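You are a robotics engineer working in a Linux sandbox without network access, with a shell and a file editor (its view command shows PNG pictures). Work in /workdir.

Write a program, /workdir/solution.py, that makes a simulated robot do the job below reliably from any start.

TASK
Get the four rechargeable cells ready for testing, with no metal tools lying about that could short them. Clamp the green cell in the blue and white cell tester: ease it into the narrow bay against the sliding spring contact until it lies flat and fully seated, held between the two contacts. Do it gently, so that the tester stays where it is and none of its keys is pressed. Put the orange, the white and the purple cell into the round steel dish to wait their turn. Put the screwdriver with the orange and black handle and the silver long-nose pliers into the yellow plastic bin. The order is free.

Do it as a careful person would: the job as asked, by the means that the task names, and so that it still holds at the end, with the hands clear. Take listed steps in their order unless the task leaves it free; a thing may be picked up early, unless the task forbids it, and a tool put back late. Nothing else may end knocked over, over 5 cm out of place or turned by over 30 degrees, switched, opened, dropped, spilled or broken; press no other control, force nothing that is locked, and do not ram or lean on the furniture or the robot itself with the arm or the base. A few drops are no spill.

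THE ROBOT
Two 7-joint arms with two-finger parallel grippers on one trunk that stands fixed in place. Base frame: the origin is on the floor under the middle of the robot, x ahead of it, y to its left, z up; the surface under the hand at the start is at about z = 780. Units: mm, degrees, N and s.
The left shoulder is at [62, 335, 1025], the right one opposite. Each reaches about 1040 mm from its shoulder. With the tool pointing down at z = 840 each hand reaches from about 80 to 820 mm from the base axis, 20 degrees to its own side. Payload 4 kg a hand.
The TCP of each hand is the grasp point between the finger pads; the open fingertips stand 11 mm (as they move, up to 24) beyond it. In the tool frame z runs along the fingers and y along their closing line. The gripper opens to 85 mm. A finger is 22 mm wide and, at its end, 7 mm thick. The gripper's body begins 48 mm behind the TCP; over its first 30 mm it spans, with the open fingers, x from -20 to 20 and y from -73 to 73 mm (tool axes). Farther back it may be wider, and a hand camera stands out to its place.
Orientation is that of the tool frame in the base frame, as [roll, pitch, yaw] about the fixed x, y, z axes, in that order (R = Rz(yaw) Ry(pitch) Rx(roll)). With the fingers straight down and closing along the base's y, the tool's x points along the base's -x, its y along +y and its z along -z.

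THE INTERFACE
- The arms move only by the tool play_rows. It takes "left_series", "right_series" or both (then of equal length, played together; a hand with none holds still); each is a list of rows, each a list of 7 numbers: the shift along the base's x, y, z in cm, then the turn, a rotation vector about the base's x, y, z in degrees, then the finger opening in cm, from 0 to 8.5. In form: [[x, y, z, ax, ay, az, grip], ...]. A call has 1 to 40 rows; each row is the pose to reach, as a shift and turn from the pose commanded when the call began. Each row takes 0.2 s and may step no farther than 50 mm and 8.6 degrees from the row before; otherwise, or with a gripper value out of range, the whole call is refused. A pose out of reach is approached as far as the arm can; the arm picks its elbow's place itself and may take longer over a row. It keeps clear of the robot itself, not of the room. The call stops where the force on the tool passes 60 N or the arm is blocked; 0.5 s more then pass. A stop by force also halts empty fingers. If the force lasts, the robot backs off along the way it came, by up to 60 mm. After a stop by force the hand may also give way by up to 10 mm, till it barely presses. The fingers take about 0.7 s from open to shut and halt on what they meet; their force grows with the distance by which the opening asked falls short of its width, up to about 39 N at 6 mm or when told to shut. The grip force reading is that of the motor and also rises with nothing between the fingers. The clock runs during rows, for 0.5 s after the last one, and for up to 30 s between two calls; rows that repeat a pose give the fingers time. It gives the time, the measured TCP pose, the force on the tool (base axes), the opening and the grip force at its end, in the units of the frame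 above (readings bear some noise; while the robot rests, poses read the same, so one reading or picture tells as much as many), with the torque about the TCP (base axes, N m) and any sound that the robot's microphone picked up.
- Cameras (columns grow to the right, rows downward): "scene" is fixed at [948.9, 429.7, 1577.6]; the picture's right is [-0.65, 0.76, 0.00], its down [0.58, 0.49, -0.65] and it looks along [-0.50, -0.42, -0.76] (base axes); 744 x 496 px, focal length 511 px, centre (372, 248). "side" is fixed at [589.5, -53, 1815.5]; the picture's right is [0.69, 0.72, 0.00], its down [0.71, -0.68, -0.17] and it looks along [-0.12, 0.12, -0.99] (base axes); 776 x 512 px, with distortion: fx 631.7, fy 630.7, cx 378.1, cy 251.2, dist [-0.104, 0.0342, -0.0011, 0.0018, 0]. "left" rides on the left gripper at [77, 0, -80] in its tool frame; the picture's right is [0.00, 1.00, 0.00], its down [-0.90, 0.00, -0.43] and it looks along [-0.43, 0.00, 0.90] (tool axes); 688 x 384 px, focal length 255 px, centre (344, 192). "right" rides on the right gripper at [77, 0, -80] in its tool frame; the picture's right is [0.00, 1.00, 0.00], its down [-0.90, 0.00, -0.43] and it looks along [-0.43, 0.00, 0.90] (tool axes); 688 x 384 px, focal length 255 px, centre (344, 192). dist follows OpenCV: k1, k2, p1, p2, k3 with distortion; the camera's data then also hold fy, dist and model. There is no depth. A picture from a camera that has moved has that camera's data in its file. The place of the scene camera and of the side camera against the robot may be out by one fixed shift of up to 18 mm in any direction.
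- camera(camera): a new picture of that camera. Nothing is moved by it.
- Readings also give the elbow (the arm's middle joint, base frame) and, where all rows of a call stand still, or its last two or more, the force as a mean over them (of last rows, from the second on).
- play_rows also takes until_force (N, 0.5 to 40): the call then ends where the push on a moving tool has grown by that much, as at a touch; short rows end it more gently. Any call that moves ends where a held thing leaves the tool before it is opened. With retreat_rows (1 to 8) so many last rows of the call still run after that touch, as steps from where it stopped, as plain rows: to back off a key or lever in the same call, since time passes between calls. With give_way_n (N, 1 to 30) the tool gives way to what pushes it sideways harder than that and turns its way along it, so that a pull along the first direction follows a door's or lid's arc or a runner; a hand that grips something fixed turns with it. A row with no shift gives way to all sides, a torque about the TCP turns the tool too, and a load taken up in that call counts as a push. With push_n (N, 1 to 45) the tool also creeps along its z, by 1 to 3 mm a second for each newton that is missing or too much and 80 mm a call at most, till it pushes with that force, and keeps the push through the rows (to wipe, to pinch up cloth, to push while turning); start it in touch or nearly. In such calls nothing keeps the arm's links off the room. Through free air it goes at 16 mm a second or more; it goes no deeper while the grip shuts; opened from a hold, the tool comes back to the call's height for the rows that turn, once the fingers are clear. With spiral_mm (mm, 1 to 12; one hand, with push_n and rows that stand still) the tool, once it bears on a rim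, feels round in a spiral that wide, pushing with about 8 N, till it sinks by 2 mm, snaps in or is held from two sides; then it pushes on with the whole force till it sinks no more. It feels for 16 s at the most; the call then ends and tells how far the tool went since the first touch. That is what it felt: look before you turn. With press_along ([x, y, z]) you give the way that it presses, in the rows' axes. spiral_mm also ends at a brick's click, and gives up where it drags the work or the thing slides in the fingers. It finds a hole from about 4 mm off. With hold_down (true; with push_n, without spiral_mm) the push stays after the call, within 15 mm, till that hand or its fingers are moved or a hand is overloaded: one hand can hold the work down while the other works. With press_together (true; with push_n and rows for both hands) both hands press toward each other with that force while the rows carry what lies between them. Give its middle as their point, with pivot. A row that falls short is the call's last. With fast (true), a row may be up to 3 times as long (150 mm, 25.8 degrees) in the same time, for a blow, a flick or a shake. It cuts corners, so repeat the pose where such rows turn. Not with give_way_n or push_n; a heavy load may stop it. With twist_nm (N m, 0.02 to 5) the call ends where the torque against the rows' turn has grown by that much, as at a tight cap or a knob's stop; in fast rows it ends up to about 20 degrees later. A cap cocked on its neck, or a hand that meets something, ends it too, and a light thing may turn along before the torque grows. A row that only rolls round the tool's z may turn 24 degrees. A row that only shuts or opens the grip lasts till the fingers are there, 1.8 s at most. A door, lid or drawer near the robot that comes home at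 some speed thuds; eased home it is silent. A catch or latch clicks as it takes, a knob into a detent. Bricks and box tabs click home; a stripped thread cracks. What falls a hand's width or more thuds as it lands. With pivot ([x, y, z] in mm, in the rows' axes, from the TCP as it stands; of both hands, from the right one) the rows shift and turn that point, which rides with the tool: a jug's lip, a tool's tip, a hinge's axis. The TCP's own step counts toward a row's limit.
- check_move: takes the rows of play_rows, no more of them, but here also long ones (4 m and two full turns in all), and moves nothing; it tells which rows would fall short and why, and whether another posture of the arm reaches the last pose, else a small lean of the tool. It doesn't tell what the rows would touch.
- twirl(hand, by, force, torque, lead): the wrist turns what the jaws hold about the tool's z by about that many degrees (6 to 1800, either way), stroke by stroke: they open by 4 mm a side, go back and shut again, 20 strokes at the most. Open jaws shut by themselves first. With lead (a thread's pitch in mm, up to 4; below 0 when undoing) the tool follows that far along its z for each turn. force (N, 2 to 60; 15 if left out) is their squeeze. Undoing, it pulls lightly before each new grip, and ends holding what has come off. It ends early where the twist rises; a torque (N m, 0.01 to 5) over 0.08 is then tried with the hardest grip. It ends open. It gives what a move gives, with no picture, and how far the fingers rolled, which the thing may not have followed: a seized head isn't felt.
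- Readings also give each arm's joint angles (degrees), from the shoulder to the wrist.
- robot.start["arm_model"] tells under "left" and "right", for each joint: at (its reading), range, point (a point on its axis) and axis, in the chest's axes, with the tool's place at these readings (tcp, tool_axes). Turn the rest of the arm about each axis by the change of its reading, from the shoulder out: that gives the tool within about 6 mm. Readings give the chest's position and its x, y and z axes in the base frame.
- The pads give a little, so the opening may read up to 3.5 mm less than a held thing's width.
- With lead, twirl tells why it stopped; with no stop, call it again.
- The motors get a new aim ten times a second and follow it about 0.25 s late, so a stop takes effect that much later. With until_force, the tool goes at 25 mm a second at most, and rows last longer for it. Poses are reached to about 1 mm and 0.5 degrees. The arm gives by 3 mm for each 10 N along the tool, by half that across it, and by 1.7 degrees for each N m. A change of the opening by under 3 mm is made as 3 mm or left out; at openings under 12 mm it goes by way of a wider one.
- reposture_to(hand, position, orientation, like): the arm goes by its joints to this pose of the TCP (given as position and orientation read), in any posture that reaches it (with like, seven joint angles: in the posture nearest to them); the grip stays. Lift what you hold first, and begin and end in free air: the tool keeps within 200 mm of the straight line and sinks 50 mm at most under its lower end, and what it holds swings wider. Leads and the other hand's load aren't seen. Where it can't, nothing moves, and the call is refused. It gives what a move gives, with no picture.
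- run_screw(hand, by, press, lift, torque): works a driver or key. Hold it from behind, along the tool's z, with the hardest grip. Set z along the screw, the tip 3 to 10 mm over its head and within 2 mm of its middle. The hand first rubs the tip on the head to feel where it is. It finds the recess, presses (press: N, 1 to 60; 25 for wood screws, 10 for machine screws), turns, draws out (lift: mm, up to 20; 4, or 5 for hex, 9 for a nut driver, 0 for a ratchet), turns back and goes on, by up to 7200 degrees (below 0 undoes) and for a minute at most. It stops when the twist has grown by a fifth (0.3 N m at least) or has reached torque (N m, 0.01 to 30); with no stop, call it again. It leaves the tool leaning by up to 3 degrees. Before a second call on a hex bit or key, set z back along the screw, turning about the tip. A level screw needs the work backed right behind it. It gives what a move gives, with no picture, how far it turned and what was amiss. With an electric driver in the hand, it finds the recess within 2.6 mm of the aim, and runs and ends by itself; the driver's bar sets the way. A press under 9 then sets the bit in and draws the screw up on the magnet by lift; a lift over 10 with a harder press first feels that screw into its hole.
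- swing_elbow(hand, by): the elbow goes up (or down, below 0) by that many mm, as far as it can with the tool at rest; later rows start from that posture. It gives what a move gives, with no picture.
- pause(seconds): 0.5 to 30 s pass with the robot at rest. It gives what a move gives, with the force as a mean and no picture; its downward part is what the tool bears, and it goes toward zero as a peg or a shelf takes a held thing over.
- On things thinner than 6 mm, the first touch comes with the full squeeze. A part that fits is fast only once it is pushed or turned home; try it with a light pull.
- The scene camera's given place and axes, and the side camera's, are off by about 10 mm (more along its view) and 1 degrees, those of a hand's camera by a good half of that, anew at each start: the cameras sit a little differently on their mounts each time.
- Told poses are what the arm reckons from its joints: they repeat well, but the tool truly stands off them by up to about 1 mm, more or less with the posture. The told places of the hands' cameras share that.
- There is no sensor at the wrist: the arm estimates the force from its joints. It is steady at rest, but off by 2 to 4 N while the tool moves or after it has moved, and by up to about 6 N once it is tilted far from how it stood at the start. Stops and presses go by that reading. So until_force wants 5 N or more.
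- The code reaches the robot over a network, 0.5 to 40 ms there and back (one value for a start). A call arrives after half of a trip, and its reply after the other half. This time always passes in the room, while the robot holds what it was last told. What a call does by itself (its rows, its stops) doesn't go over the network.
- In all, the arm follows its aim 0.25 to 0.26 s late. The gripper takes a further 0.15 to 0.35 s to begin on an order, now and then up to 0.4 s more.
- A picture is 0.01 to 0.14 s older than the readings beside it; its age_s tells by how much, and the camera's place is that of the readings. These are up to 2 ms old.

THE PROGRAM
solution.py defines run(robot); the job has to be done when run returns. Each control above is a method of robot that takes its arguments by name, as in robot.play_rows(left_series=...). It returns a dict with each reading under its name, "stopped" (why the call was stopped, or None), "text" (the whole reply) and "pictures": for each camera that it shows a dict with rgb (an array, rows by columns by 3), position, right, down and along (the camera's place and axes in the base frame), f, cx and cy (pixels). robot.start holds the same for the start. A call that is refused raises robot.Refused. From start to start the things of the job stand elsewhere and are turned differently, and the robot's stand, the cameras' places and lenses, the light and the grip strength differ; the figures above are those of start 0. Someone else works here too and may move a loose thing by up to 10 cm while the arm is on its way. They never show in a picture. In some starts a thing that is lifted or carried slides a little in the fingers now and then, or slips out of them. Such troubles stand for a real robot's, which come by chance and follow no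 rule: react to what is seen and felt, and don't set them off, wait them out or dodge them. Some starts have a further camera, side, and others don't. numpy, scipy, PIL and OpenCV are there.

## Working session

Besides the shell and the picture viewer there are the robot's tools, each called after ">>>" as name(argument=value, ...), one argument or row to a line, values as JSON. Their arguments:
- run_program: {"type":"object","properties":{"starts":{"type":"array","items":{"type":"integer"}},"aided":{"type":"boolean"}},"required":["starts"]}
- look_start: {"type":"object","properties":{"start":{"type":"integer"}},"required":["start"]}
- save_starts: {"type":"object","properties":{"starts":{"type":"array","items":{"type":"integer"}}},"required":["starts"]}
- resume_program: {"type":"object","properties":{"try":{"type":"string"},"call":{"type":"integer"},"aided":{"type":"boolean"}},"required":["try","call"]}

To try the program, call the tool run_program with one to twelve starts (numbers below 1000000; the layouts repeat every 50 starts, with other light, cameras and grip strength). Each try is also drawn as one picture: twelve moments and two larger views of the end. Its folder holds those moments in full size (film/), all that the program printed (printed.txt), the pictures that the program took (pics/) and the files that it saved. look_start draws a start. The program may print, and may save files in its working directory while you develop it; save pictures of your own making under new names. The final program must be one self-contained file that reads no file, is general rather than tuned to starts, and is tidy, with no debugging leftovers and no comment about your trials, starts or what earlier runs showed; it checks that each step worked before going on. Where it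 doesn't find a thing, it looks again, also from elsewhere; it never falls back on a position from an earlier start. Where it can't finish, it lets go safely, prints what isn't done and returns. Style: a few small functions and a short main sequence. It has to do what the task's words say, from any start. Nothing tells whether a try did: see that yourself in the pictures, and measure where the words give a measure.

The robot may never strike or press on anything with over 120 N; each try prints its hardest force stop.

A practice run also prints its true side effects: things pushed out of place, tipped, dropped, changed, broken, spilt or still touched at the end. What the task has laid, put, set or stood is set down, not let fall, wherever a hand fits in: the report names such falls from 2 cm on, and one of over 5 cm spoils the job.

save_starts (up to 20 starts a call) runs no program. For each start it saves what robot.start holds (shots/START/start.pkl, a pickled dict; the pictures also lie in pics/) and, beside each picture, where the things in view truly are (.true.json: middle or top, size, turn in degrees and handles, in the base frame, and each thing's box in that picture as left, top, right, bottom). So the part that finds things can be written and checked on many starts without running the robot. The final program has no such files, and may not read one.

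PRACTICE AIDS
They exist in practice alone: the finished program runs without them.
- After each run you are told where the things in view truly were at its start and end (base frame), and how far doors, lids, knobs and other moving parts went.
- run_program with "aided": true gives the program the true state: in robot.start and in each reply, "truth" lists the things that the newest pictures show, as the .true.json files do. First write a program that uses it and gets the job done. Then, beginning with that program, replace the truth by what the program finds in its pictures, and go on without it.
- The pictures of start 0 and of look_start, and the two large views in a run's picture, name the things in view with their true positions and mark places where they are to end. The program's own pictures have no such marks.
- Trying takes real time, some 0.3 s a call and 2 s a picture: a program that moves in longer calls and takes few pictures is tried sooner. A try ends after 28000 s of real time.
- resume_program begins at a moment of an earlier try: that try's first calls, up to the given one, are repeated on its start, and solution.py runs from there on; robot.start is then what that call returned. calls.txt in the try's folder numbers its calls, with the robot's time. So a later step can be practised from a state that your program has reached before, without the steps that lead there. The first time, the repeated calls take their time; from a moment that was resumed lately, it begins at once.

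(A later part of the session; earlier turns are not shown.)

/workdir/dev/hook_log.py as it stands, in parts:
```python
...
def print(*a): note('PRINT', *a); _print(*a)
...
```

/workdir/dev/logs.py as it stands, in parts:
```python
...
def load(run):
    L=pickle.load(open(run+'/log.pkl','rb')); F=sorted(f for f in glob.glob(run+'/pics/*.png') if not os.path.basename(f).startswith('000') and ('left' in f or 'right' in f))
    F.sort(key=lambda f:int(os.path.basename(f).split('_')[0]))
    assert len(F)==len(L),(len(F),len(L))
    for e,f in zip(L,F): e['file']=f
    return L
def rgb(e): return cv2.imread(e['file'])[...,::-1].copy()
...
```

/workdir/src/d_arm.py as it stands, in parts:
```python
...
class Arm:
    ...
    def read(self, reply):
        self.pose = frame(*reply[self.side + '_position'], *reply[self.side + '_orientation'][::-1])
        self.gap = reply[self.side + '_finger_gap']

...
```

```bash
cd /workdir; cat src/f_job.py; cat dev/build.sh dev/seg.sh dev/hook_log.py dev/tr.py dev/rep.py
```

```text
# ---------------------------------------------------------------- the job

def survey(arms, wanted, things):
    """Look over the bench for those of the wanted things that are lost, anew from other sides."""
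    for _ in GLANCES:
        lost = [thing for thing in wanted if thing.pose is None]
        if lost:
            views = [view for arm in arms for view in arm.scan()]
            for thing in lost:
                spot(thing, views, things)


def calibrate(arm, thing):
    """Find the hand camera's true place by looking at one thing from all sides."""
    for _ in range(ATTEMPTS):
        views = arm.scan()
        if spot(thing, views, []):
            x, y, _ = thing.middle()
            views += [arm.overlook(x, y, thing.shape.axis + rise, turn)
                      for turn, rise in ((-135, 190), (-45, 290), (45, 190), (135, 290))]
            if fit_mount(arm, thing, views) > thing.shape.least:
                return
        thing.pose = None
    raise Trouble(f'the {thing.name} cannot be found')


def confirm(arm, thing, things):
    """Look whether a thing, its neighbours and the load are still where they were; give its match."""
    grasp, view = arm.grasp, arm.look()
    before = {other: other.pose for other in neighbours(arm.load, things, thing.pose, 220)}
    matches = {other: spot(other, [view], things) for other in before}
    if not matches[thing]:
        thing.pose = None
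        raise Trouble(f'lost sight of the {thing.name}')
    for other, pose in before.items():
        if apart(other.pose, pose) > 8 and not other.done:
            raise Trouble(f'the {other.name} moved')
    if arm.load and apart(arm.grasp.tool, grasp.tool) > 4:
        raise Trouble('it has slid in the fingers')
    return matches[thing]


def lift(arm, things):
    """Lift the load and, as far as the way is clear, draw it in from the bench's near and left edges."""
    middle = np.mean([thing.pose[:2, 3] for thing in things if thing.pose is not None], 0)
    shift = np.clip(middle - arm.aim[:2, 3], (0, -120), (80, 0))
    way = np.array([arm.above(frame(*shift * share) @ arm.aim, 45 + 25 * share) for share in np.linspace(0, 1, 6)])
    around = neighbours(arm.load, things, arm.aim, 400)
    room = np.minimum(clearance(way, hand_balls(arm.gap), around),
                      clearance(way @ inverse(arm.grasp.tool), arm.load.shape.body, around))
    arm.move(way[0], step=15)
    arm.move(way[np.cumprod(room[1:] > 6).sum()], step=25)
    arm.rise()
    arm.check_hold()
    arm.look()


def pick_up(arms, thing, things):
    """Take a thing with the arm that is best placed for it, and give that arm."""
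    options = []
    for arm in arms:
        grasp = plan_grasp(arm, thing, things)
        if not thing.home.clamps:
            options.append((grasp.merit + plan_placing(arm, thing, grasp, things).merit, arm, grasp))
        elif arm.side == 'right':
            options.append((grasp.merit, arm, grasp))
    _, arm, grasp = max(options, key=lambda option: option[0])
    thing.tried.append(thing.pose @ grasp.tool)
    arm.travel(arm.above(thing.pose @ grasp.tool))
    arm.set_grip(grasp.width + SPREAD)
    match = confirm(arm, thing, things)
    arm.lower(arm.above(thing.pose @ grasp.tool, 50))
    if max(match, confirm(arm, thing, things)) < thing.shape.least:
        thing.pose = None
        raise Trouble('it does not look right from near by')
    arm.move(arm.above(thing.pose @ grasp.tool, 40))
    if arm.lower(thing.pose @ grasp.tool) > 3:
        raise Trouble('the fingers met something')
    if thing.origin is None or thing.pose[2, 3] < BENCH + 1:
        thing.origin = thing.pose
    arm.load, arm.grasp = thing, grasp
    arm.set_grip(0)
    if not max(grasp.width - 6, 1.5) < arm.gap < grasp.width + 5:
        arm.release()
        raise Trouble('the fingers did not take it')
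    lift(arm, things)
    return arm


def approach(arm, target, rise, things):
    """Carry the load to a little above a tool pose, given in its home's frame."""
    home = arm.load.home
    arm.travel(arm.above(home.pose @ target))
    arm.check_hold()
    confirm(arm, home, things)
    arm.lower(arm.above(home.pose @ target, rise))
    arm.check_hold()
    confirm(arm, home, things)


def put_away(arm, thing, things):
    """Set the load down in the dish or the bin, and see that it lies there."""
    home = thing.home
    placing = plan_placing(arm, thing, arm.grasp, things)
    approach(arm, placing.tool, home.shape.axis + 8, things)
    thing.tried.append(home.pose @ placing.tool)
    if arm.lower(home.pose @ placing.tool) > 15:
        raise Trouble('the hand met something')
    arm.release()
    thing.pose = home.pose @ placing.thing
    arm.rise()
    arm.set_grip(85)
    check_home(thing, [arm.look()], things)


def check_home(thing, views, things):
    if not spot(thing, views, things):
        thing.pose = None
    thing.done = thing.pose is not None and thing.home.encloses(thing.pose)


def seat(arm, cell, things):
    """Set the cell's front against the fixed contact, lower its tail along the spring, press it flat."""
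    tester = cell.home

    def target(along, height, tilt):
        """The tool's pose that puts the cell's middle so in the bay, with the fingers clear of its walls."""
        _, tool, width = arm.grasp
        pose = (frame(along, 0, tester.shape.floor + height, pitch=tilt)
                @ frame(yaw=0 if tool[0, 0] > 0 else 180, roll=-lean(tool)) @ frame(z=-cell.shape.axis) @ tool)
        return frame(z=max(tester.shape.curb + 0.8 - lowest(pose, [width]), 0)) @ pose

    approach(arm, target(-2, 14, 13), 40, things)
    arm.move(tester.pose @ target(-2, 40, 13))
    if arm.lower(tester.pose @ target(-2, 14, 13)) > 3:
        put_back(arm)
        raise Trouble('it met the edge of the bay')
    for station in (2.5, 14, 13), (3.5, 11, 9), (4, 9.7, 3), (0.5, 9.7, 3):
        arm.move(tester.pose @ target(*station), step=0.8)
    arm.release()
    cell.pose = tester.pose @ frame(z=tester.shape.floor)
    arm.move(arm.above(arm.aim, 25), step=10)
    press(arm, cell)
    check_seat(arm, cell, things)


def press(arm, cell):
    """Press lightly on the cell's back with shut fingers, first toward its front, then toward its tail."""
    tester = cell.home
    height = tester.shape.floor + 2 * cell.shape.axis + fingertip(0)
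    arm.set_grip(0)
    for along in (7, -7):
        top = tester.pose @ frame(along, 0, height, yaw=180) @ DOWN
        arm.move(arm.above(top, 12))
        arm.move(arm.above(top, -3), step=3, settle=2)
        arm.move(arm.above(top, 12), step=8)
    arm.rise()
    arm.set_grip(85)


def check_seat(arm, cell, things):
    """See from both sides whether the cell lies flat on the floor of the bay."""
    tester, views = cell.home, []
    for yaw in (90, 270):
        arm.travel(tester.pose @ frame(z=75, yaw=yaw, pitch=-10) @ DOWN)
        views.append(arm.look())
    spot(tester, views, things)
    axis = frame(z=cell.shape.axis)
    seated = tester.pose @ frame(z=tester.shape.floor) @ axis
    off, match = fit(views, cell.shape, lambda values, view: view.local(seated @ frame(*values) @ inverse(axis)),
                     (5, 5, 5, 5, 5), (7, 4, 2, 1))
    flat = (abs(off) < (4, 3, 2.5, 5, 4)).all()
    if match > cell.shape.least * (0.7 if flat else 1):
        cell.pose, cell.done = seated @ frame(*off) @ inverse(axis), flat
    elif not spot(cell, views, things):
        cell.pose = None


def put_back(arm):
    """Set the load down where it was taken from the bench."""
    thing = arm.load
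    arm.travel(arm.above(thing.origin @ arm.grasp.tool))
    arm.lower(thing.origin @ arm.grasp.tool)
    arm.release()
    thing.pose = thing.origin
    arm.rise()


def bring_home(arms, thing, things):
    """One attempt to bring a thing from where it lies, or from the hand that holds it, to its home."""
    home = thing.home
    arm = next((arm for arm in arms if arm.load), None)
    if arm is None and not home.clamps and home.encloses(thing.pose):
        thing.done = True
    else:
        deliver = seat if home.clamps else put_away
        deliver(arm or pick_up(arms, thing, things), thing, things)


def transfer(arms, thing, things):
    """Bring a thing to its home, trying again after any trouble."""
    for _ in range(ATTEMPTS):
        try:
            survey(arms, (thing.home, thing), things)
            if thing.pose is None or thing.home.pose is None:
                break
            bring_home(arms, thing, things)
        except Trouble as trouble:
            print(f'{thing.name}: {trouble}')
        if thing.done:
            break
    for arm in arms:
        if arm.load:
            put_back(arm)


def recheck(arm, home, things):
    """Look into a container from above to see that all its things are still there."""
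    if home.pose is not None:
        views = [arm.overlook(*home.middle()[:2], home.shape.axis + 190, turn) for turn in (-45, 45)]
        spot(home, views, things)
        for thing in things:
            if thing.home is home and thing.done:
                check_home(thing, views, things)


def stand_clear(arm):
    """Set down whatever the hand still holds, and take the arm out of the way."""
    try:
        if arm.load:
            put_back(arm)
        arm.park()
    except Trouble as trouble:
        print(f'{arm.side} arm: {trouble}')


def run(robot):
    left, right = arms = Arm(robot, 'left'), Arm(robot, 'right')
    left.other, right.other = right, left
    tub, dish, tester = Thing('bin', bin_shape()), Thing('dish', dish_shape()), Thing('tester', tester_shape())
    job = [Thing('pliers', *map(pliers_shape, range(0, 30, 7)), home=tub),
           Thing('screwdriver', screwdriver_shape(), home=tub),
           *[Thing(f'{colour} cell', cell_shape(colour), home=dish) for colour in ('white', 'purple', 'orange')],
           Thing('green cell', cell_shape('green'), home=tester)]
    things = [tub, dish, tester] + job[::-1]
    try:
        calibrate(left, tub)
        calibrate(right, tester)
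        survey(arms, things, things)
        for _ in range(2):
            left_over = [thing for thing in job if not thing.done]
            for thing in left_over:
                transfer(arms, thing, things)
            for home in (tub, dish) if left_over else ():
                recheck(left, home, things)
    except Trouble as trouble:
        print(f'Stopped: {trouble}')
    for arm in arms:
        stand_clear(arm)
    for thing in job:
        if not thing.done:
            print(f'Not done: the {thing.name} could not be seen to lie in the {thing.home.name}.')
#!/bin/bash
cd /workdir
cat src/a_head.py src/b_things.py src/c_see.py src/d_arm.py src/e_plan.py src/f_job.py > solution.py
for h in "$@"; do cat dev/$h.py >> solution.py; done
python3 -c "import ast;ast.parse(open('solution.py').read())"; wc -l solution.py
#!/bin/bash
# seg.sh run "from" "to" [nth] [drop-regex]
f=/workdir/runs/$1/log.txt; a=$(grep -n "$2" $f | sed -n "${4:-1}p" | cut -d: -f1); tail -n +$a $f | awk -v t="$3" 'NR>1 && $0 ~ t {exit} {print}' | grep -v "${5:-XXXX}" | sed 's/transfer\///g; s/bring_home\///; s/ F \[/ [/; s/\/move\/follow//; s/\/follow//; s/stopped in row \([0-9]*\) ([a-z]* hand): /STOP\1 /; s/  */ /g' | cut -c1-165

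# ======== DEV LOGGING
import pickle as _pk, time as _tm, sys as _sys, traceback as _tb
_LOG = []; _TRUTH = {}; _OUT = []; _ARMS = {}; _JOB = [None]; _THINGS = []
_print = print
def note(*a): _OUT.append(' '.join(str(np.round(x, 2 if np.max(np.abs(x)) < 2 else 1)) if isinstance(x, (float, np.floating, np.ndarray)) else str(x) for x in a))
def print(*a): note('PRINT', *a); _print(*a)
def _stack():
    f = _sys._getframe(2); names = []
    while f and len(names) < 4:
        n = f.f_code.co_name
        if n[0] not in '_<': names.append(n)
        f = f.f_back
    return '/'.join(names[::-1])
_init0 = Arm.__init__
def _init(self, *a): _init0(self, *a); _ARMS[self.side] = self
Arm.__init__ = _init
_read0 = Arm.read
def _read(self, reply):
    _read0(self, reply); self.reply = reply
    if hasattr(self, 'aim'):
        note('  ', reply['time_s'], self.side, _stack(), self.pose[:3, 3], 'gap', self.gap, 'F', np.array(reply[self.side + '_force']), 'j7', reply[self.side + '_joint angles'][6], (reply['stopped'] or '')[:90], 'OOR' if 'out of reach' in reply['text'] else '')
Arm.read = _read
_view0 = View.__init__
def _view(self, pic, arm):
    _view0(self, pic, arm)
    _LOG.append(dict(pic={k: v for k, v in pic.items() if k != 'rgb'}, side=arm.side, tool=arm.pose, gap=arm.gap, truth=dict(_TRUTH), tag=_stack(), mount=arm.mount,
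                     load=arm.load and arm.load.name, grasp=arm.grasp and tuple(arm.grasp), job=_JOB[0], known={t.name: t.pose for t in _THINGS}))
    self.index = len(_LOG) - 1; self.truth = dict(_TRUTH); note('LOOK', self.index, _LOG[-1]['tag'])
View.__init__ = _view
class _Robot:
    def __init__(self, robot): self._robot = robot
    def __getattr__(self, name): return getattr(self._robot, name)
    def camera(self, **k):
        r = self._robot.camera(**k); _TRUTH.clear(); _TRUTH.update({t['name']: t for t in r.get('truth') or []}); return r
_thing0 = Thing.__init__
def _thing(self, *a, **k): _thing0(self, *a, **k); _THINGS.append(self)
Thing.__init__ = _thing
_spot0 = spot
def spot(thing, views, things):
    before = thing.pose; m = _spot0(thing, views, things)
    t = next((t for t in (true_xyzyaw(thing.name, v.truth) for v in views[::-1]) if t), None); e = ''
    if m and t:
        d = inverse(frame(*t)) @ thing.pose; a = 0 if thing.name == 'dish' else (heading(d) + 90) % 180 - 90 if 'cell' in thing.name else heading(d)
        e = f"err {np.round(d[:3, 3], 1)} {a:.1f}" + (' BAD' if np.hypot(*d[:2, 3]) > 6 or abs(a) > 6 else '')
    note('    SPOT', thing.name, f'{m:.2f}', *([thing.pose[:3, 3], float(heading(thing.pose))] if m else []), e, f'JUMP {apart(before, thing.pose):.0f}' if m and before is not None and apart(before, thing.pose) > 6 else '',
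         'open' + str([s is thing.shape for s in thing.shapes].index(True)) if thing.shape is not thing.shapes[0] else '')
    return m
_fit0 = fit
def fit(views, shape, model, slack, *a, **k):
    r = _fit0(views, shape, model, slack, *a, **k)
    if len(slack) != 4: note('    FIT', {3: 'gauge', 5: 'seat', 9: 'mount'}[len(slack)], r[0], f'{r[1]:.2f}')
    return r
_pg0 = plan_grasp
def plan_grasp(arm, thing, things):
    g = _pg0(arm, thing, things); note('    GRASP', arm.side, float(g.merit), g.tool[:3, 3], Rotation.from_matrix((g.tool @ DOWN)[:3, :3]).as_euler('xyz', degrees=True), g.width); return g
_pp0 = plan_placing
def plan_placing(arm, *a):
    p = _pp0(arm, *a); note('    PLACE', arm.side, float(p.merit), p.thing[:3, 3], float(heading(p.thing))); return p
_transfer0 = transfer
def transfer(arms, thing, *a):
    _JOB[0] = thing.name; note('JOB', thing.name); r = _transfer0(arms, thing, *a); _JOB[0] = None; return r
_run0 = run
def run(robot):
    t0 = _tm.time(); c0 = _tm.process_time()
    try: _run0(_Robot(robot))
    except Exception: print(_tb.format_exc())
    note('REAL', _tm.time() - t0, 'CPU', _tm.process_time() - c0)
    _pk.dump(_LOG, open('log.pkl', 'wb')); open('log.txt', 'w').write('\n'.join(_OUT) + '\n')
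import numpy as np
NAMES={'green cell':'green rechargeable cell','orange cell':'orange rechargeable cell','white cell':'white rechargeable cell','purple cell':'purple rechargeable cell',
 'tester':'cell tester bay','dish':'steel parts dish','bin':'hardware bin','screwdriver':'cross screwdriver','pliers':'long-nose pliers'}
def true_xyzyaw(name,T):
    t=T.get(NAMES[name])
    if t is None: return None
    c=np.array(t.get('centre',t.get('top')),float); yaw=t['yaw']
    d=lambda a:np.array([np.cos(np.radians(a)),np.sin(np.radians(a)),0])
    z=c[2]-{'screwdriver':15,'pliers':3.5,'dish':21,'bin':62,'tester':18}.get(name,7)
    if name=='screwdriver': c=c-58*d(yaw)
    elif name=='pliers': c=c+28.2*d(yaw+90)+20.3*d(yaw+180); yaw+=102.4
    elif name=='tester': yaw+=89.5
    else: yaw+=90
    return c[0],c[1],z,yaw
import sys,glob,pickle,re,numpy as np
for r in sorted(glob.glob(f'/workdir/runs/{sys.argv[1]}_*')):
    t=open(r+'/log.txt').read(); L=pickle.load(open(r+'/log.pkl','rb'))
    bad=[l.strip()[5:] for l in t.split('\n') if 'BAD' in l]
    seat=[l.strip()[9:] for l in t.split('\n') if 'FIT seat' in l]
    sp=[e['truth'].get('tester spring contact',{}).get('now') for e in L if 'check_seat' in e['tag']]
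    print(r.split('/')[-1],'looks',len(L),'seat',seat,'spring',sp[-1:], re.findall(r'REAL.*',t), 'OOR' if 'OOR' in t else '')
    for b in bad[:4]: print('    ',b)
```

```bash
cd /workdir; dev/seg.sh 023_start31 "JOB white" "JOB purple" 1 | head -150
```

```text
JOB white cell
 GRASP left -13.8 [ 6. 4.9 29.5] [ 12. -15. 180.] 14
 PLACE left 13.2 [-29.4 -21. 14. ] -20.0
 GRASP right -12.1 [ 9.8 2.9 28.1] [ 7. -25. 180.] 14
 PLACE right 13.2 [-16.8 31.5 14. ] -120.0
 256.1 left travel/park/swing [ 250. 450.2 1150.1] gap 85.2 [0. 0. 0.] j7 4.5 
 259.9 right travel/swing [ 559.8 -148.8 996. ] gap 85.2 [ 0.3 -2.2 -0.7] j7 -15.3 OOR
PRINT white cell: the arm did not get there
 GRASP left -13.8 [ 6. 4.9 29.5] [ 12. -15. 180.] 14
 PLACE left 13.2 [-29.4 -21. 14. ] -20.0
 GRASP right -13.4 [ 5.8 3.6 28.7] [ 9. -15. 180.] 14
 PLACE right 13.1 [-12.6 31.5 14. ] -120.0
 265.5 right pick_up/travel/swing [ 582.6 -131.1 989.9] gap 85.2 [-0.2 -0.9 1.3] j7 -14.2 
 267.6 right pick_up/set_grip [ 582.8 -131.3 990. ] gap 30.1 [-0.2 -0.9 1.2] j7 -14.2 
LOOK 28 pick_up/confirm/look
 SPOT tester 0.95 [ 464. -206.6 780. ] 11.7 err [0.1 0.4 0. ] 0.2 
 SPOT orange cell 0.83 [ 360.7 -150.2 780. ] 158.5 err [ 2.9 -2.2 0. ] 3.5 
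 SPOT purple cell 0.88 [ 419.2 -110.8 780. ] -179.1 err [-0.8 -0.8 0. ] 0.9 
 SPOT white cell 0.95 [ 576.9 -135.3 780. ] 5.3 err [0.2 0.3 0. ] 0.3 
 273.7 right pick_up/lower [ 582.5 -131.5 858.1] gap 30.1 [-1. -0.5 1.4] j7 -14.8 
LOOK 29 pick_up/confirm/look
 SPOT tester 0.93 [ 463.9 -206.6 780. ] 11.6 err [-0. 0.5 0. ] 0.1 
 SPOT orange cell 0.81 [ 361.4 -148.7 780. ] -26.2 err [ 2.9 -0.5 0. ] -1.2 
 SPOT purple cell 0.00 
 SPOT white cell 0.85 [ 575. -135.1 780. ] 5.0 err [ 2. -0.1 0. ] -0.0 
 274.9 right pick_up [ 580.4 -131.2 848.7] gap 30.1 [-0.1 -0.2 -0.2] j7 -15.0 
 277.0 right pick_up/lower [ 580.4 -131.1 809.7] gap 30.1 [-0.2 -0.5 4. ] j7 -15.2 
 278.9 right pick_up/set_grip [ 580.5 -131. 809.2] gap 13.9 [ 1. -1.9 2.4] j7 -15.5 
 280.2 right pick_up/lift [ 580. -131.1 854.4] gap 13.9 [ 1.3 -0.3 1.2] j7 -15.4 
 281.2 right pick_up/lift [ 580.2 -131. 878.3] gap 13.9 [ 0.7 -0.4 0.7] j7 -15.3 
 282.3 right lift/rise [ 580.6 -130.7 908.9] gap 13.9 [ 0. -1.3 1.4] j7 -15.1 
 283.4 right lift/rise [ 579.4 -131.3 990.6] gap 13.9 [ 0. -0.9 0.3] j7 -14.5 
LOOK 30 pick_up/lift/look
 FIT gauge [-0.63 -0.33 -0.12] 0.69
 PLACE right 13.1 [-12.6 31.5 14. ] -120.0
 290.2 right approach/travel/swing [591. 117.7 990.5] gap 13.9 [-0.8 -1.8 -0.3] j7 -107.0 
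LOOK 31 put_away/approach/confirm/look
 FIT gauge [-8.6 0.2 8.1] 0.59
 SPOT dish 0.74 [619.2 113.7 780. ] 173.9 err [-0.8 3.7 0. ] 0.0 
 295.2 right approach/lower [582.8 89.8 949.6] gap 13.9 [ 0.2 -0.2 1.4] j7 -67.5 OOR
LOOK 32 put_away/approach/confirm/look
 FIT gauge [-0.95 0.01 0.35] 0.25
 SPOT dish 0.84 [621. 113.6 780. ] 179.8 err [1. 3.6 0. ] 0.0 
 296.4 right put_away/lower [583. 89.1 946.7] gap 13.9 [0.6 0.3 0.1] j7 -65.2 OOR
PRINT white cell: the hand met something
 PLACE right 13.2 [-29.4 -21. 14. ] -20.0
 299.6 right swing/rise [559.5 73.3 989.9] gap 13.9 [ 0.1 -0.6 0.2] j7 -55.7 
 305.2 right travel/swing [606.9 103.1 989. ] gap 13.9 [ 0.9 -0.6 -0.7] j7 -175.1 OOR
PRINT white cell: the arm did not get there
 PLACE right 13.2 [-29.4 -21. 14. ] -20.0
 307.8 right travel/swing [606.9 103.1 989.3] gap 13.9 [ 0.8 -0.6 -0.7] j7 -175.1 OOR
PRINT white cell: the arm did not get there
 PLACE right 13.2 [-29.4 -21. 14. ] -20.0
 310.3 right travel/swing [606.9 103.1 989.3] gap 13.9 [ 0.9 -0.6 -0.8] j7 -175.1 OOR
PRINT white cell: the arm did not get there
 PLACE right 13.2 [-29.4 -21. 14. ] -20.0
 313.0 right travel/swing [606.9 103.1 989.3] gap 13.9 [ 0.8 -0.6 -0.8] j7 -175.1 OOR
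PRINT white cell: the arm did not get there
 PLACE right 13.2 [-29.4 -21. 14. ] -20.0
 315.4 right travel/swing [606.9 103.1 989.3] gap 13.9 [ 0.9 -0.6 -0.8] j7 -175.1 OOR
PRINT white cell: the arm did not get there
 PLACE right 13.2 [-29.4 -21. 14. ] -20.0
 317.9 right travel/swing [606.9 103.1 989.3] gap 13.9 [ 0.9 -0.6 -0.8] j7 -175.1 OOR
PRINT white cell: the arm did not get there
 326.7 right put_back/travel/swing [ 580.4 -130.8 990.6] gap 13.9 [1.6 0.2 1.5] j7 -13.2 
 334.4 right put_back/lower [ 580.2 -131. 809.6] gap 13.9 [ 0.1 -0.8 3.9] j7 -15.2 
 336.1 right release/set_grip [ 580.5 -131.3 809.4] gap 22.9 [ 1. -1.7 3.7] j7 -15.2 
 337.2 right put_back/rise [ 580.8 -130.9 838.5] gap 22.9 [ 1. -0.8 -0.3] j7 -15.1 
 338.7 right put_back/rise [ 580.1 -131.4 990.3] gap 22.9 [-0.4 -0.2 2.8] j7 -14.1 
```

```bash
cd /workdir; ls runs | tail -20; cat runs/023_start31/printed.txt; cat runs/023_start28/printed.txt;  cat runs/023_start33/printed.txt; grep -n "OOR" runs/023_start*/log.txt | cut -c1-220
```

```text
021_start19
021_start20
021_start21
021_start22
021_start23
021_start24
021_start25
021_start26
022_start0
022_start1
022_start2
022_start3
023_start27
023_start28
023_start29
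023_start30
023_start31
023_start32
023_start33
023_start34
white cell: the arm did not get there
white cell: the hand met something
white cell: the arm did not get there
white cell: the arm did not get there
white cell: the arm did not get there
white cell: the arm did not get there
white cell: the arm did not get there
white cell: the arm did not get there
orange cell: the white cell moved
green cell: the white cell moved
white cell: the white cell moved
white cell: the fingers met something
white cell: the arm did not get there
white cell: the hand met something
orange cell: the hand met something
pliers: the arm did not get there
pliers: it has slipped from the fingers
pliers: lost sight of the pliers
white cell: it has slid in the fingers
runs/023_start28/log.txt:271:   406.0 right approach/lower/move/follow [615.6  81.4 881.8] gap 14.0 F [ 0.6  0.7 -1.9] j7 -175.5  OOR
runs/023_start28/log.txt:278:   408.5 right put_away/lower/move/follow [615.5  80.9 878.9] gap 14.0 F [-0.5  0.  -2.7] j7 -174.8  OOR
runs/023_start28/log.txt:281:   411.6 right swing/rise/move/follow [613.3  81.  898.8] gap 14.0 F [-0.9  0.7 -2.7] j7 -175.2  OOR
runs/023_start31/log.txt:159:   259.9 right travel/swing/move/follow [ 559.8 -148.8  996. ] gap 85.2 F [ 0.3 -2.2 -0.7] j7 -15.3  OOR
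runs/023_start31/log.txt:192:   295.2 right approach/lower/move/follow [582.8  89.8 949.6] gap 13.9 F [ 0.2 -0.2  1.4] j7 -67.5  OOR
runs/023_start31/log.txt:196:   296.4 right put_away/lower/move/follow [583.   89.1 946.7] gap 13.9 F [0.6 0.3 0.1] j7 -65.2  OOR
runs/023_start31/log.txt:200:   305.2 right travel/swing/move/follow [606.9 103.1 989. ] gap 13.9 F [ 0.9 -0.6 -0.7] j7 -175.1  OOR
runs/023_start31/log.txt:203:   307.8 right travel/swing/move/follow [606.9 103.1 989.3] gap 13.9 F [ 0.8 -0.6 -0.7] j7 -175.1  OOR
runs/023_start31/log.txt:206:   310.3 right travel/swing/move/follow [606.9 103.1 989.3] gap 13.9 F [ 0.9 -0.6 -0.8] j7 -175.1  OOR
runs/023_start31/log.txt:209:   313.0 right travel/swing/move/follow [606.9 103.1 989.3] gap 13.9 F [ 0.8 -0.6 -0.8] j7 -175.1  OOR
runs/023_start31/log.txt:212:   315.4 right travel/swing/move/follow [606.9 103.1 989.3] gap 13.9 F [ 0.9 -0.6 -0.8] j7 -175.1  OOR
runs/023_start31/log.txt:215:   317.9 right travel/swing/move/follow [606.9 103.1 989.3] gap 13.9 F [ 0.9 -0.6 -0.8] j7 -175.1  OOR
runs/023_start31/log.txt:490:   697.0 right travel/swing/move/follow [ 576.6 -131.5  991.2] gap 13.9 F [-0.3 -0.4  1.1] j7 -3.9  OOR
```

```bash
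cd /workdir; cat > /tmp/m.py <<'E'
import pickle,glob,numpy as np
s=pickle.load(open(sorted(glob.glob('shots/*/start.pkl'))[0],'rb'))
print(s.keys())
for side in ('left','right'):
    m=s['arm_model'][side]
    print(side, {k:v for k,v in m.items() if k!='joints'} if isinstance(m,dict) else '')
    for j in (m['joints'] if isinstance(m,dict) and 'joints' in m else m): print('  ',j)
E
python3 /tmp/m.py; grep -n "259\.\|295\.\|305\.\|697\." runs/023_start31/calls.txt | cut -c1-400; ls runs/023_start31
```

```text
dict_keys(['stopped', 'text', 'time_s', 'left_position', 'left_orientation', 'left_force', 'left_moment', 'left_finger_gap', 'left_grasp_force', 'left_joint angles', 'left_elbow', 'right_position', 'right_orientation', 'right_force', 'right_moment', 'right_finger_gap', 'right_grasp_force', 'right_joint angles', 'right_elbow', 'chest position', 'chest axes', 'pictures', 'arm_model'])
left {'at': [24.91, 3.46, -7.62, 80.19, 0.43, 96.37, 147.56], 'range': [[-175.0, 175.0], [-126.0, 126.0], [-175.0, 175.0], [2.0, 145.0], [-175.0, 175.0], [-117.0, 117.0], [-175.0, 175.0]], 'point': [[60.0, 330.0, -128.4], [62.3, 334.9, 0.0], [76.5, 335.3, 210.0], [84.5, 324.6, 420.0], [255.9, 208.0, 443.3], [344.6, 151.4, 455.1], [344.5, 151.1, 287.6]], 'axis': [[0.0, 0.0, -1.0], [0.4212, 0.907, 0.0], [0.0547, -0.0254, 0.9982], [0.5374, 0.8433, -0.008], [0.8385, -0.5334, 0.1112], [0.5368, 0.8437, -0.0006], [-0.0001, -0.0006, -1.0]], 'slides': [False, False, False, False, False, False, False], 'tcp': [344.5, 151.1, 145.6], 'tool_axes': [[-1.0, 0.0003, 0.0001], [0.0003, 1.0, -0.0006], [-0.0001, -0.0006, -1.0]]}
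   at
   range
   point
   axis
   slides
   tcp
   tool_axes
right {'at': [20.22, 6.34, -16.15, 80.29, 1.77, 93.65, 143.85], 'range': [[-175.0, 175.0], [-126.0, 126.0], [-175.0, 175.0], [2.0, 145.0], [-175.0, 175.0], [-117.0, 117.0], [-175.0, 175.0]], 'point': [[60.0, -330.0, -128.4], [61.9, -335.0, 0.0], [85.9, -333.0, 209.1], [103.9, -319.8, 418.4], [268.1, -192.0, 431.7], [353.4, -129.4, 438.4], [353.2, -129.4, 270.9]], 'axis': [[0.0, 0.0, 1.0], [-0.3455, 0.9384, 0.0], [-0.1037, -0.0382, -0.9939], [-0.5913, 0.8059, 0.0307], [-0.8058, -0.5888, -0.0631], [-0.59, 0.8074, -0.0002], [0.0004, 0.0005, 1.0]], 'slides': [False, False, False, False, False, False, False], 'tcp': [353.1, -129.5, 128.9], 'tool_axes': [[-1.0, -0.0002, 0.0004], [-0.0002, 1.0, -0.0005], [-0.0004, -0.0005, -1.0]]}
   at
   range
   point
   axis
   slides
   tcp
   tool_axes
89:89 259.9 s play_rows
105:105 295.2 s play_rows
106:106 295.2 s camera
109:109 305.2 s play_rows
261:261 697.0 s play_rows
calls.txt
film
film.png
log.pkl
log.txt
pics
printed.txt
solution.py
```

```bash
cd /workdir; grep -n -B6 -A8 "SPOT bin.*JUMP" runs/023_start30/log.txt | cut -c1-170 | head -70; grep -n "SPOT white" runs/023_start31/log.txt | cut -c1-150
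```

```text
188-LOOK 34 bring_home/pick_up/lift/look
189-    FIT gauge [-1.82  0.27  0.34] 0.57
190-    PLACE right 13.1 [33.6 -5.3 14. ] -40.0
191-   323.5 right approach/travel/swing/follow [564.8 107.9 990.2] gap 14.0 F [ 0.5 -2.   0.3] j7 55.9  
192-LOOK 35 put_away/approach/confirm/look
193-    FIT gauge [0.33 0.26 0.11] 0.53
194:    SPOT bin 0.77 [392.8  89.9 780. ] 178.4 err [-17.3   0.3   0. ] -179.6 BAD JUMP 20 
195-    SPOT dish 0.67 [619.7 110.6 780. ] 51.2 err [-0.3  0.6  0. ] 0.0  
196-    SPOT pliers 0.58 [472.7 104.8 783.5] 24.5 err [-0.3 -1.9  0. ] -4.9  open1
197-PRINT white cell: the bin moved
198-    PLACE right 13.1 [-33.6   5.2  14. ] -40.0
199-   332.8 right approach/travel/swing/follow [586.9  80.9 989.9] gap 14.0 F [-0.3  0.   0.1] j7 -23.8  
200-LOOK 36 put_away/approach/confirm/look
201-    FIT gauge [-7.2 -0.2  0.8] 0.33
202-    SPOT dish 0.70 [619.5 113.3 780. ] 56.8 err [-0.5  3.3  0. ] 0.0  
--
316-    GRASP left 8.0 [ 0.   0.  27.5] [-0. -0. -0.] 14
317-    GRASP right 8.0 [ 0.   0.  27.5] [  0.  -0. 180.] 14
318-   460.0 left travel/park/swing/follow [ 249.8  449.6 1150.4] gap 84.8 F [0.4 1.5 1.2] j7 4.7  
319-   463.7 right pick_up/travel/swing/follow [320.3 -64.7 990.1] gap 85.1 F [-0.5 -1.6  0.4] j7 -33.5  
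320-   465.8 right pick_up/set_grip/move/follow [320.4 -64.9 990.3] gap 30.4 F [-0.4 -1.6  0.4] j7 -33.5  
321-LOOK 51 bring_home/pick_up/confirm/look
322:    SPOT bin 0.77 [409.9  88.3 780. ] -1.84 err [-0.1 -0.7  0. ] 0.2 JUMP 17 
323-    SPOT tester 0.82 [ 463.5 -206.5  780. ] 12.0 err [-0.4  0.6  0. ] 0.5  
324-    SPOT green cell 0.92 [320.3 -65.5 780. ] 19.1 err [-0.1  0.5  0. ] 0.1  
325-    SPOT screwdriver 0.60 [359.1  68.8 783.5] 24.1 err [-1.1  0.9 -0.5] -0.9  
326-PRINT green cell: the bin moved
327-    GRASP left 8.0 [ 0.   0.  27.5] [-0. -0.  0.] 14
328-    GRASP right 7.2 [ 3.2 -0.  27.2] [  0.  -9. 180.] 14
329-   469.6 right pick_up/travel/swing/follow [323.4 -63.9 990.6] gap 30.4 F [-0.1 -1.6 -0.3] j7 -24.9  
330-   471.0 right pick_up/set_grip/move/follow [323.2 -64.  990.5] gap 30.4 F [-0.1 -1.5 -0.3] j7 -25.0  
49:    SPOT white cell 0.93 [ 579.9 -135.5  780. ] 5.0 err [-2.9  0.7  0. ] -0.0  
110:    SPOT white cell 0.93 [ 577.1 -135.1  780. ] 4.9 err [-0.1  0.1  0. ] -0.1  
121:    SPOT white cell 0.95 [ 577.1 -135.4  780. ] 4.8 err [-0.   0.4  0. ] -0.2  
171:    SPOT white cell 0.95 [ 576.9 -135.3  780. ] 5.3 err [0.2 0.3 0. ] 0.3  
177:    SPOT white cell 0.85 [ 575.  -135.1  780. ] 5.0 err [ 2.  -0.1  0. ] -0.0  
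235:    SPOT white cell 0.72 [ 576.1 -135.   780. ] 2.7 err [ 1.3 -4.2  0. ] -4.3  
243:    SPOT white cell 0.00   
282:    SPOT white cell 0.80 [ 462.3 -202.5  798. ] 11.0 err [122.6  48.9  18. ] 4.0 BAD JUMP 132 
295:    SPOT white cell 0.54 [ 462.  -200.9  798. ] 12.3 err [122.7  47.3  18. ] 5.3 BAD  
302:    SPOT white cell 0.00   
340:    SPOT white cell 0.00   
348:    SPOT white cell 0.00   
364:    SPOT white cell 0.00   
369:    SPOT white cell 0.74 [ 472.9 -200.2  798. ] 12.0 err [111.8  48.   18. ] 5.0 BAD JUMP 11 
377:    SPOT white cell 0.63 [ 471.3 -200.4  798. ] 11.9 err [113.4  47.9  18. ] 4.9 BAD  
382:    SPOT white cell 0.74 [ 472.6 -200.3  798. ] 11.7 err [112.  48.  18.] 4.7 BAD  
442:    SPOT white cell 0.89 [ 578.5 -139.   780. ] 7.7 err [-0.5  0.1  0. ] 0.7 JUMP 122 
453:    SPOT white cell 0.92 [ 577.6 -139.4  780. ] 7.3 err [0.5 0.3 0. ] 0.3  
458:    SPOT white cell 0.92 [ 578.4 -138.9  780. ] 7.5 err [-0.4 -0.   0. ] 0.5  
474:    SPOT white cell 0.91 [ 577.6 -139.5  780. ] 7.7 err [0.5 0.5 0. ] 0.7  
479:    SPOT white cell 0.85 [ 575.5 -138.8  780. ] 7.5 err [ 2.4 -0.5  0. ] 0.5  
528:    SPOT white cell 0.91 [635.6  86.7 794. ] 142.8 err [0.8 1.6 0. ] -0.2  
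547:    SPOT white cell 0.91 [633.7  86.2 794. ] 142.7 err [-0.4  0.   0. ] -0.3  
```

```bash
cd /workdir; dev/seg.sh 023_start33 "JOB pliers" "JOB screw" 1 | head -80; cat dev/logs.py; cat dev/ds.py
```

```text
JOB pliers
 GRASP left 3.9 [-59.4 -23.6 24.5] [ 0. 7. -158.] 7
 PLACE left 12.0 [-54.9 -36.8 3.5] -170.0
 GRASP right -22.5 [-71.8 -36.5 28.1] [20. 7. 8.] 7
 PLACE right -2.5 [54.9 42.9 3.5] 10.0
 148.3 right travel/park/swing [ 249.7 -449.5 1150. ] gap 85.3 [1.8 0.9 2.2] j7 5.0 
 152.4 left pick_up/travel/swing [727.9 119.8 990. ] gap 85.3 [0.5 1.3 0.1] j7 42.4 
 154.6 left pick_up/set_grip [727.9 120.3 989.9] gap 23.1 [ 0.7 1.7 -0.5] j7 42.4 
LOOK 16 pick_up/confirm/look
 SPOT white cell 0.91 [638.5 -32.4 780. ] -117.7 err [0.1 0.6 0. ] 0.3 
 SPOT screwdriver 0.83 [623.3 43.1 780. ] 176.8 err [-2.4 0.8 0. ] -1.2 
 SPOT pliers 0.83 [805.6 53.8 780. ] -79.7 err [-1.4 0.1 0.5] -1.1 
 161.1 left pick_up/lower [765.9 109.6 854.1] gap 23.1 [-0.2 -0.9 -0.4] j7 43.3 
LOOK 17 pick_up/confirm/look
 SPOT white cell 0.90 [636.8 -34.8 780. ] -118.1 err [3.1 0.3 0. ] -0.1 
 SPOT screwdriver 0.56 [622.4 42.8 780. ] 177.4 err [-1.5 1.1 0. ] -0.6 
 SPOT pliers 0.79 [804.7 52.9 780. ] -79.3 err [-0.7 -1. 0.5] -0.7 
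 164.2 left pick_up [767.9 107.2 844.7] gap 23.1 [ 0.5 -1.3 -1.4] j7 43.2 
 166.4 left pick_up/lower [770.8 107. 805.2] gap 23.1 [ 1.2 1.4 -1.6] j7 44.3 
 168.3 left pick_up/set_grip [770.9 106.8 805.5] gap 6.5 [ 1.4 1.4 -0.2] j7 44.3 
 169.7 left pick_up/lift [766.6 107.6 850.1] gap 6.5 [ 1.4 1.2 -1.3] j7 43.6 
 171.0 left pick_up/lift [738.1 41.1 875.3] gap 6.5 [ 0.6 1.6 -2.2] j7 37.7 
 172.2 left lift/rise [731.5 43.8 904.4] gap 6.5 [ 1.3 0.5 -1.9] j7 37.6 
 173.4 left lift/rise [705.4 53.9 989.9] gap 6.5 [-0.6 -0.3 -0.5] j7 36.9 
LOOK 18 pick_up/lift/look
 FIT gauge [ 2.2 0.6 -5.2] 0.76
 PLACE left 12.1 [-15.7 -30.6 3.5] -170.0
 180.2 left approach/travel/swing [341.1 152.2 995.3] gap 0.0 [ 1.6 0.9 -2.9] j7 -73.8 stopped (left hand): the held thing left the tool; the commanded pose is now t
PRINT pliers: the arm did not get there
 PLACE left 12.1 [-15.7 -30.6 3.5] -170.0
 181.5 left approach/travel/swing [327. 160. 990.] gap 0.0 [ 1.7 0.6 -1. ] j7 -75.6 
 182.8 left check_hold/set_grip [327. 160. 990.] gap 0.0 [ 1.9 0.6 -1.1] j7 -75.5 
 184.6 left release/set_grip [327. 160. 990.] gap 15.0 [ 1.9 0.5 -1.1] j7 -75.5 
PRINT pliers: it has slipped from the fingers
 GRASP left 3.3 [-77.8 -28.3 24.3] [ 0. 5. -172.] 7
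 PLACE left 12.1 [-54.9 -42.9 3.5] -170.0
 GRASP right -17.5 [-54.9 -31.3 27.7] [ -20. 3. -158.] 7
 PLACE right 1.56 [-15.7 -42.9 3.5] -170.0
 195.5 left pick_up/travel/swing [718.5 135.9 989.7] gap 15.0 [ 0.7 0.2 -1. ] j7 57.1 
 197.2 left pick_up/set_grip [718.5 135.9 989.7] gap 22.8 [ 0.7 0.2 -0.9] j7 57.1 
LOOK 19 pick_up/confirm/look
 SPOT white cell 0.96 [638. -32.6 780. ] -117.8 err [0.5 0.3 0. ] 0.2 
 SPOT screwdriver 0.82 [622.5 43. 780. ] 176.7 err [-1.6 0.9 0. ] -1.3 
 SPOT pliers 0.00 
PRINT pliers: lost sight of the pliers
 207.0 left overlook/travel/swing [347.6 119.7 990.5] gap 22.8 [ 0.1 0.5 -1.9] j7 -91.5 
 207.8 left travel/lower [347.6 119.5 982.7] gap 22.8 [-0.3 0.3 -1.6] j7 -92.3 
LOOK 20 survey/scan/overlook/look
 211.9 left overlook/travel/swing [684.1 71.9 990.7] gap 22.8 [-0.8 -0.8 -1.1] j7 -61.6 
 212.7 left travel/lower [683.3 72.1 983.2] gap 22.8 [-0.5 0.1 -0.6] j7 -61.7 
LOOK 21 survey/scan/overlook/look
 217.0 left travel/park/swing [ 249.6 450.2 1149.9] gap 22.8 [1.8 0.6 0.5] j7 5.4 
 221.7 right overlook/travel/swing [ 376.7 -122.6 990.2] gap 85.3 [1.4 0. 1.5] j7 82.4 
LOOK 22 survey/scan/overlook/look
 224.4 right overlook/travel/swing [ 621.5 -132.7 990. ] gap 85.3 [0.7 0.8 1. ] j7 76.5 
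LOOK 23 survey/scan/overlook/look
 SPOT pliers 0.84 [386.4 155.5 783.5] 11.2 err [-3.7 -0.5 0. ] -2.2 open1
import pickle,glob,cv2,os
import numpy as np
def load(run):
    L=pickle.load(open(run+'/log.pkl','rb')); F=sorted(f for f in glob.glob(run+'/pics/*.png') if not os.path.basename(f).startswith('000') and ('left' in f or 'right' in f))
    F.sort(key=lambda f:int(os.path.basename(f).split('_')[0]))
    assert len(F)==len(L),(len(F),len(L))
    for e,f in zip(L,F): e['file']=f
    return L
def rgb(e): return cv2.imread(e['file'])[...,::-1].copy()
if __name__=='__main__':
    import sys; from mont import mont
    L=load(sys.argv[1]); idx=eval(sys.argv[2])
    mont([rgb(L[i]) for i in idx],int(sys.argv[3]) if len(sys.argv)>3 else 3,'/workdir/view/a.jpg',list(idx))
from vis import *
def entries(pat='01[0126]_*|02[1-9]_*|0[3-9]?_*'):
    old=pickle.load(open('/workdir/dev/mounts.pkl','rb'))
    for run in sorted(r for p in pat.split('|') for r in glob.glob('/workdir/runs/'+p)):
        try: L=load(run)
        except Exception as e: continue
        if 'mount' in L[0]: M={e['side']:e['mount'] for e in L}
        else:
            k=[k for k in old if k.endswith(run.split('/')[-1])]
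            if not k: continue
            M=old[k[0]]
        for i,e in enumerate(L):
            if e['side'] in M and e['truth']: yield run.split('/')[-1],i,e,NS(mount=M[e['side']],calibrated=True)
def share(e,arm,name):
    T=tpose(e,name)
    if T is None: return 0
    P=inverse(e['tool']@arm.mount)@T; q=carry(P,np.vstack([l.points for l in SH[name].edges])); px=q[:,:2]/q[:,2:]*e['pic']['f']+(e['pic']['cx'],e['pic']['cy'])
    return np.mean((px>4).all(1)&(px<(684,380)).all(1))
```

```bash
cd /workdir; grep -l "slipped" runs/*/printed.txt | while read f; do echo "$f: $(grep slipped $f | tr '\n' ';')"; done; ls runs | wc -l; python3 - <<'E'
import glob,pickle,numpy as np
for r in sorted(glob.glob('/workdir/runs/02[13]_*')+glob.glob('/workdir/runs/01[0-9]_*')):
    try: L=pickle.load(open(r+'/log.pkl','rb'))
    except: continue
    g=[(np.round(e['grasp'][1][:3,3]).tolist(),e['grasp'][2]) for e in L if e.get('load')=='pliers' and e.get('grasp')]
    if g: print(r.split('/')[-1], g[0], g[-1], len(g), 'SLIP' if 'pliers: it has slipped' in open(r+'/printed.txt').read() else '')
E
```

```text
runs/012_start11/printed.txt: pliers: it has slipped from the fingers;
runs/016_start11/printed.txt: pliers: it has slipped from the fingers;
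runs/016_start16/printed.txt: pliers: it has slipped from the fingers;screwdriver: it has slipped from the fingers;
runs/021_start23/printed.txt: pliers: it has slipped from the fingers;
runs/021_start24/printed.txt: pliers: it has slipped from the fingers;screwdriver: it has slipped from the fingers;
runs/023_start32/printed.txt: screwdriver: it has slipped from the fingers;
runs/023_start33/printed.txt: pliers: it has slipped from the fingers;
59
010_start0 ([-56.0, 25.0, 27.0], 7) ([-56.0, 25.0, 27.0], 7) 3 
010_start28 ([-52.0, -21.0, 27.0], 7) ([-52.0, -21.0, 27.0], 7) 3 
011_start1 ([-3.0, 0.0, 26.0], 17) ([-3.0, 0.0, 26.0], 17) 3 
011_start10 ([-78.0, -28.0, 26.0], 6) ([-78.0, -28.0, 26.0], 6) 3 
011_start12 ([-6.0, 0.0, 26.0], 17) ([-6.0, 0.0, 26.0], 17) 3 
011_start13 ([-0.0, -0.0, 26.0], 17) ([-0.0, -0.0, 26.0], 17) 3 
011_start2 ([-3.0, 0.0, 26.0], 17) ([-3.0, 0.0, 26.0], 17) 3 
011_start21 ([2.0, 0.0, 27.0], 17) ([2.0, 0.0, 27.0], 17) 3 
011_start29 ([3.0, 0.0, 27.0], 17) ([3.0, 0.0, 27.0], 17) 3 
011_start3 ([-3.0, 1.0, 26.0], 17) ([-3.0, 1.0, 26.0], 17) 3 
011_start5 ([-4.0, 0.0, 26.0], 17) ([-4.0, 0.0, 26.0], 17) 3 
011_start6 ([-4.0, -1.0, 27.0], 17) ([-4.0, -1.0, 27.0], 17) 3 
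011_start7 ([-58.0, 23.0, 26.0], 7) ([-58.0, 23.0, 26.0], 7) 3 
011_start9 ([-3.0, 0.0, 26.0], 17) ([-3.0, 0.0, 26.0], 17) 3 
012_start4 ([-4.0, 0.0, 24.0], 17) ([-4.0, 0.0, 24.0], 17) 3 
012_start8 ([-59.0, -23.0, 24.0], 7) ([-59.0, -23.0, 24.0], 7) 3 
016_start11 ([-5.0, 0.0, 24.0], 17) ([-3.0, 0.0, 24.0], 17) 3 SLIP
016_start14 ([-60.0, -24.0, 25.0], 7) ([-62.0, -25.0, 22.0], 7) 3 
016_start15 ([-3.0, 0.0, 24.0], 17) ([-3.0, 0.0, 24.0], 17) 3 
016_start16 ([-3.0, -0.0, 24.0], 17) ([-3.0, -0.0, 24.0], 17) 3 SLIP
016_start17 ([-3.0, 0.0, 24.0], 17) ([-3.0, 0.0, 24.0], 17) 3 
016_start18 ([-2.0, 0.0, 24.0], 17) ([-2.0, 0.0, 24.0], 17) 3 
016_start19 ([-3.0, -0.0, 24.0], 17) ([-3.0, -0.0, 24.0], 17) 3 
016_start20 ([0.0, 0.0, 25.0], 17) ([0.0, 0.0, 25.0], 17) 3 
021_start19 ([-3.0, 0.0, 24.0], 17) ([-3.0, 0.0, 24.0], 17) 3 
021_start20 ([-57.0, 23.0, 24.0], 7) ([-57.0, 23.0, 24.0], 7) 3 
021_start21 ([3.0, 0.0, 25.0], 17) ([3.0, 0.0, 25.0], 17) 3 
021_start22 ([-58.0, -23.0, 24.0], 7) ([-58.0, -23.0, 24.0], 7) 3 
021_start23 ([-57.0, 23.0, 24.0], 7) ([-57.0, 23.0, 24.0], 7) 3 SLIP
021_start24 ([-8.0, 0.0, 25.0], 17) ([-8.0, 0.0, 25.0], 17) 3 SLIP
021_start25 ([-3.0, 0.0, 24.0], 17) ([-3.0, 0.0, 24.0], 17) 3 
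021_start26 ([-0.0, -0.0, 24.0], 17) ([-1.0, -0.0, 23.0], 17) 3 
023_start27 ([-3.0, -0.0, 24.0], 17) ([-1.0, -0.0, 22.0], 17) 3 
023_start28 ([-66.0, 28.0, 25.0], 7) ([-66.0, 28.0, 25.0], 7) 3 
023_start29 ([0.0, 0.0, 25.0], 17) ([-1.0, 0.0, 27.0], 17) 3 
023_start30 ([-59.0, -24.0, 25.0], 7) ([-59.0, -24.0, 25.0], 7) 3 
023_start31 ([-60.0, -28.0, 25.0], 7) ([-60.0, -28.0, 25.0], 7) 3 
023_start32 ([-3.0, 0.0, 24.0], 17) ([-2.0, 0.0, 23.0], 17) 3 
023_start33 ([-59.0, -24.0, 25.0], 7) ([-59.0, -24.0, 25.0], 7) 1 SLIP
023_start34 ([-57.0, 23.0, 24.0], 7) ([-57.0, 23.0, 24.0], 7) 3 
```

```bash
cd /workdir; cat dev/vis.py; python3 dev/logs.py runs/023_start30 "[35]" 1;  python3 - <<'E'
import sys; sys.path.insert(0,'/workdir/dev')
import logs,cv2,numpy as np
a=logs.load('/workdir/runs/023_start30')[35]; L=logs.load('/workdir/runs/023_start31')
i=[k for k,e in enumerate(L) if e['job']=='orange cell'][:2]; print(i)
cv2.imwrite('/workdir/view/a.jpg',np.vstack([logs.rgb(e)[...,::-1] for e in (a,L[i[0]])]))
E
```

```text
import sys,time; sys.path.insert(0,'/workdir/dev')
from logs import *; from tr import *; from mont import mont
exec(''.join(open(f'/workdir/src/{f}.py').read() for f in ('a_head','b_things','c_see')))
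from types import SimpleNamespace as NS
Grasp=namedtuple('Grasp','merit tool width')
SH={'tester':tester_shape(),'bin':bin_shape(),'dish':dish_shape(),'screwdriver':screwdriver_shape(),'pliers':pliers_shape(0),**{c+' cell':cell_shape(c) for c in('green','orange','purple','white')}}
M0=frame(77,0,-80,yaw=90,roll=-25.4)
def view(e,arm,hide=True):
    arm.pose,arm.gap=e['tool'],e['gap']; arm.load=NS(shape=SH[e['load']]) if e['load'] else None; arm.grasp=Grasp(*e['grasp'][:3]) if e['grasp'] else None
    im=rgb(e); v=View({**e['pic'],'rgb':im},arm); v.rgb=im
    if arm.load and hide: v.hide(inverse(arm.grasp.tool@arm.mount),arm.load.shape.body)
    return v
def tpose(e,name):
    t=true_xyzyaw(name,e['truth'])
    return None if t is None else frame(*t)
def arms_of(run):
    M=pickle.load(open('/workdir/dev/mounts.pkl','rb'))[run]
    return {s:NS(mount=M[s],calibrated=True) for s in M}
def err(name,T,P):
    d=inverse(T)@P; a=heading(d)
    if 'cell' in name: a=(a+90)%180-90
    if name=='dish': a=0; d=P-T
    return np.array([d[0,3],d[1,3],a])
def draw(v,shape,pose,span=2,k=3,local=False,box=None):
    im=cv2.resize(v.rgb,None,fx=k,fy=k,interpolation=cv2.INTER_CUBIC); P=pose if local else v.local(pose); pts=[]
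    for line in shape.edges:
        t=trace(v,line,P,span)
        if t:
            for a,b,w in zip(v.pixels(carry(P,t.points)),t.pixels,t.weights):
                cv2.circle(im,(a*k).astype(int).tolist(),1,(255,0,0),-1); cv2.circle(im,(b*k).astype(int).tolist(),1,(0,255,0) if w>.6 else (0,0,255),-1); pts.append(a*k)
    if box:
        c=(np.min(pts,0)+np.max(pts,0))/2 if pts else np.array(im.shape[1::-1])/2; h=max(np.ptp(pts,axis=0).max()*.6+20,50) if pts else 500
        im=cv2.resize(cv2.getRectSubPix(im,(int(2*h),int(2*h)),tuple(map(float,c))),(box,box),interpolation=cv2.INTER_AREA)
    return im

def make():
    tester,dish,tub=Thing('tester',tester_shape()),Thing('dish',dish_shape()),Thing('bin',bin_shape())
    job=[Thing('pliers',*map(pliers_shape,(0,7,14,21,28)),home=tub),Thing('screwdriver',screwdriver_shape(),home=tub)]+[Thing(c+' cell',cell_shape(c),home=tester if c=='green' else dish) for c in ('white','purple','orange','green')]
    return {t.name:t for t in [tub,dish,tester]+job[::-1]}
[39, 40]
```

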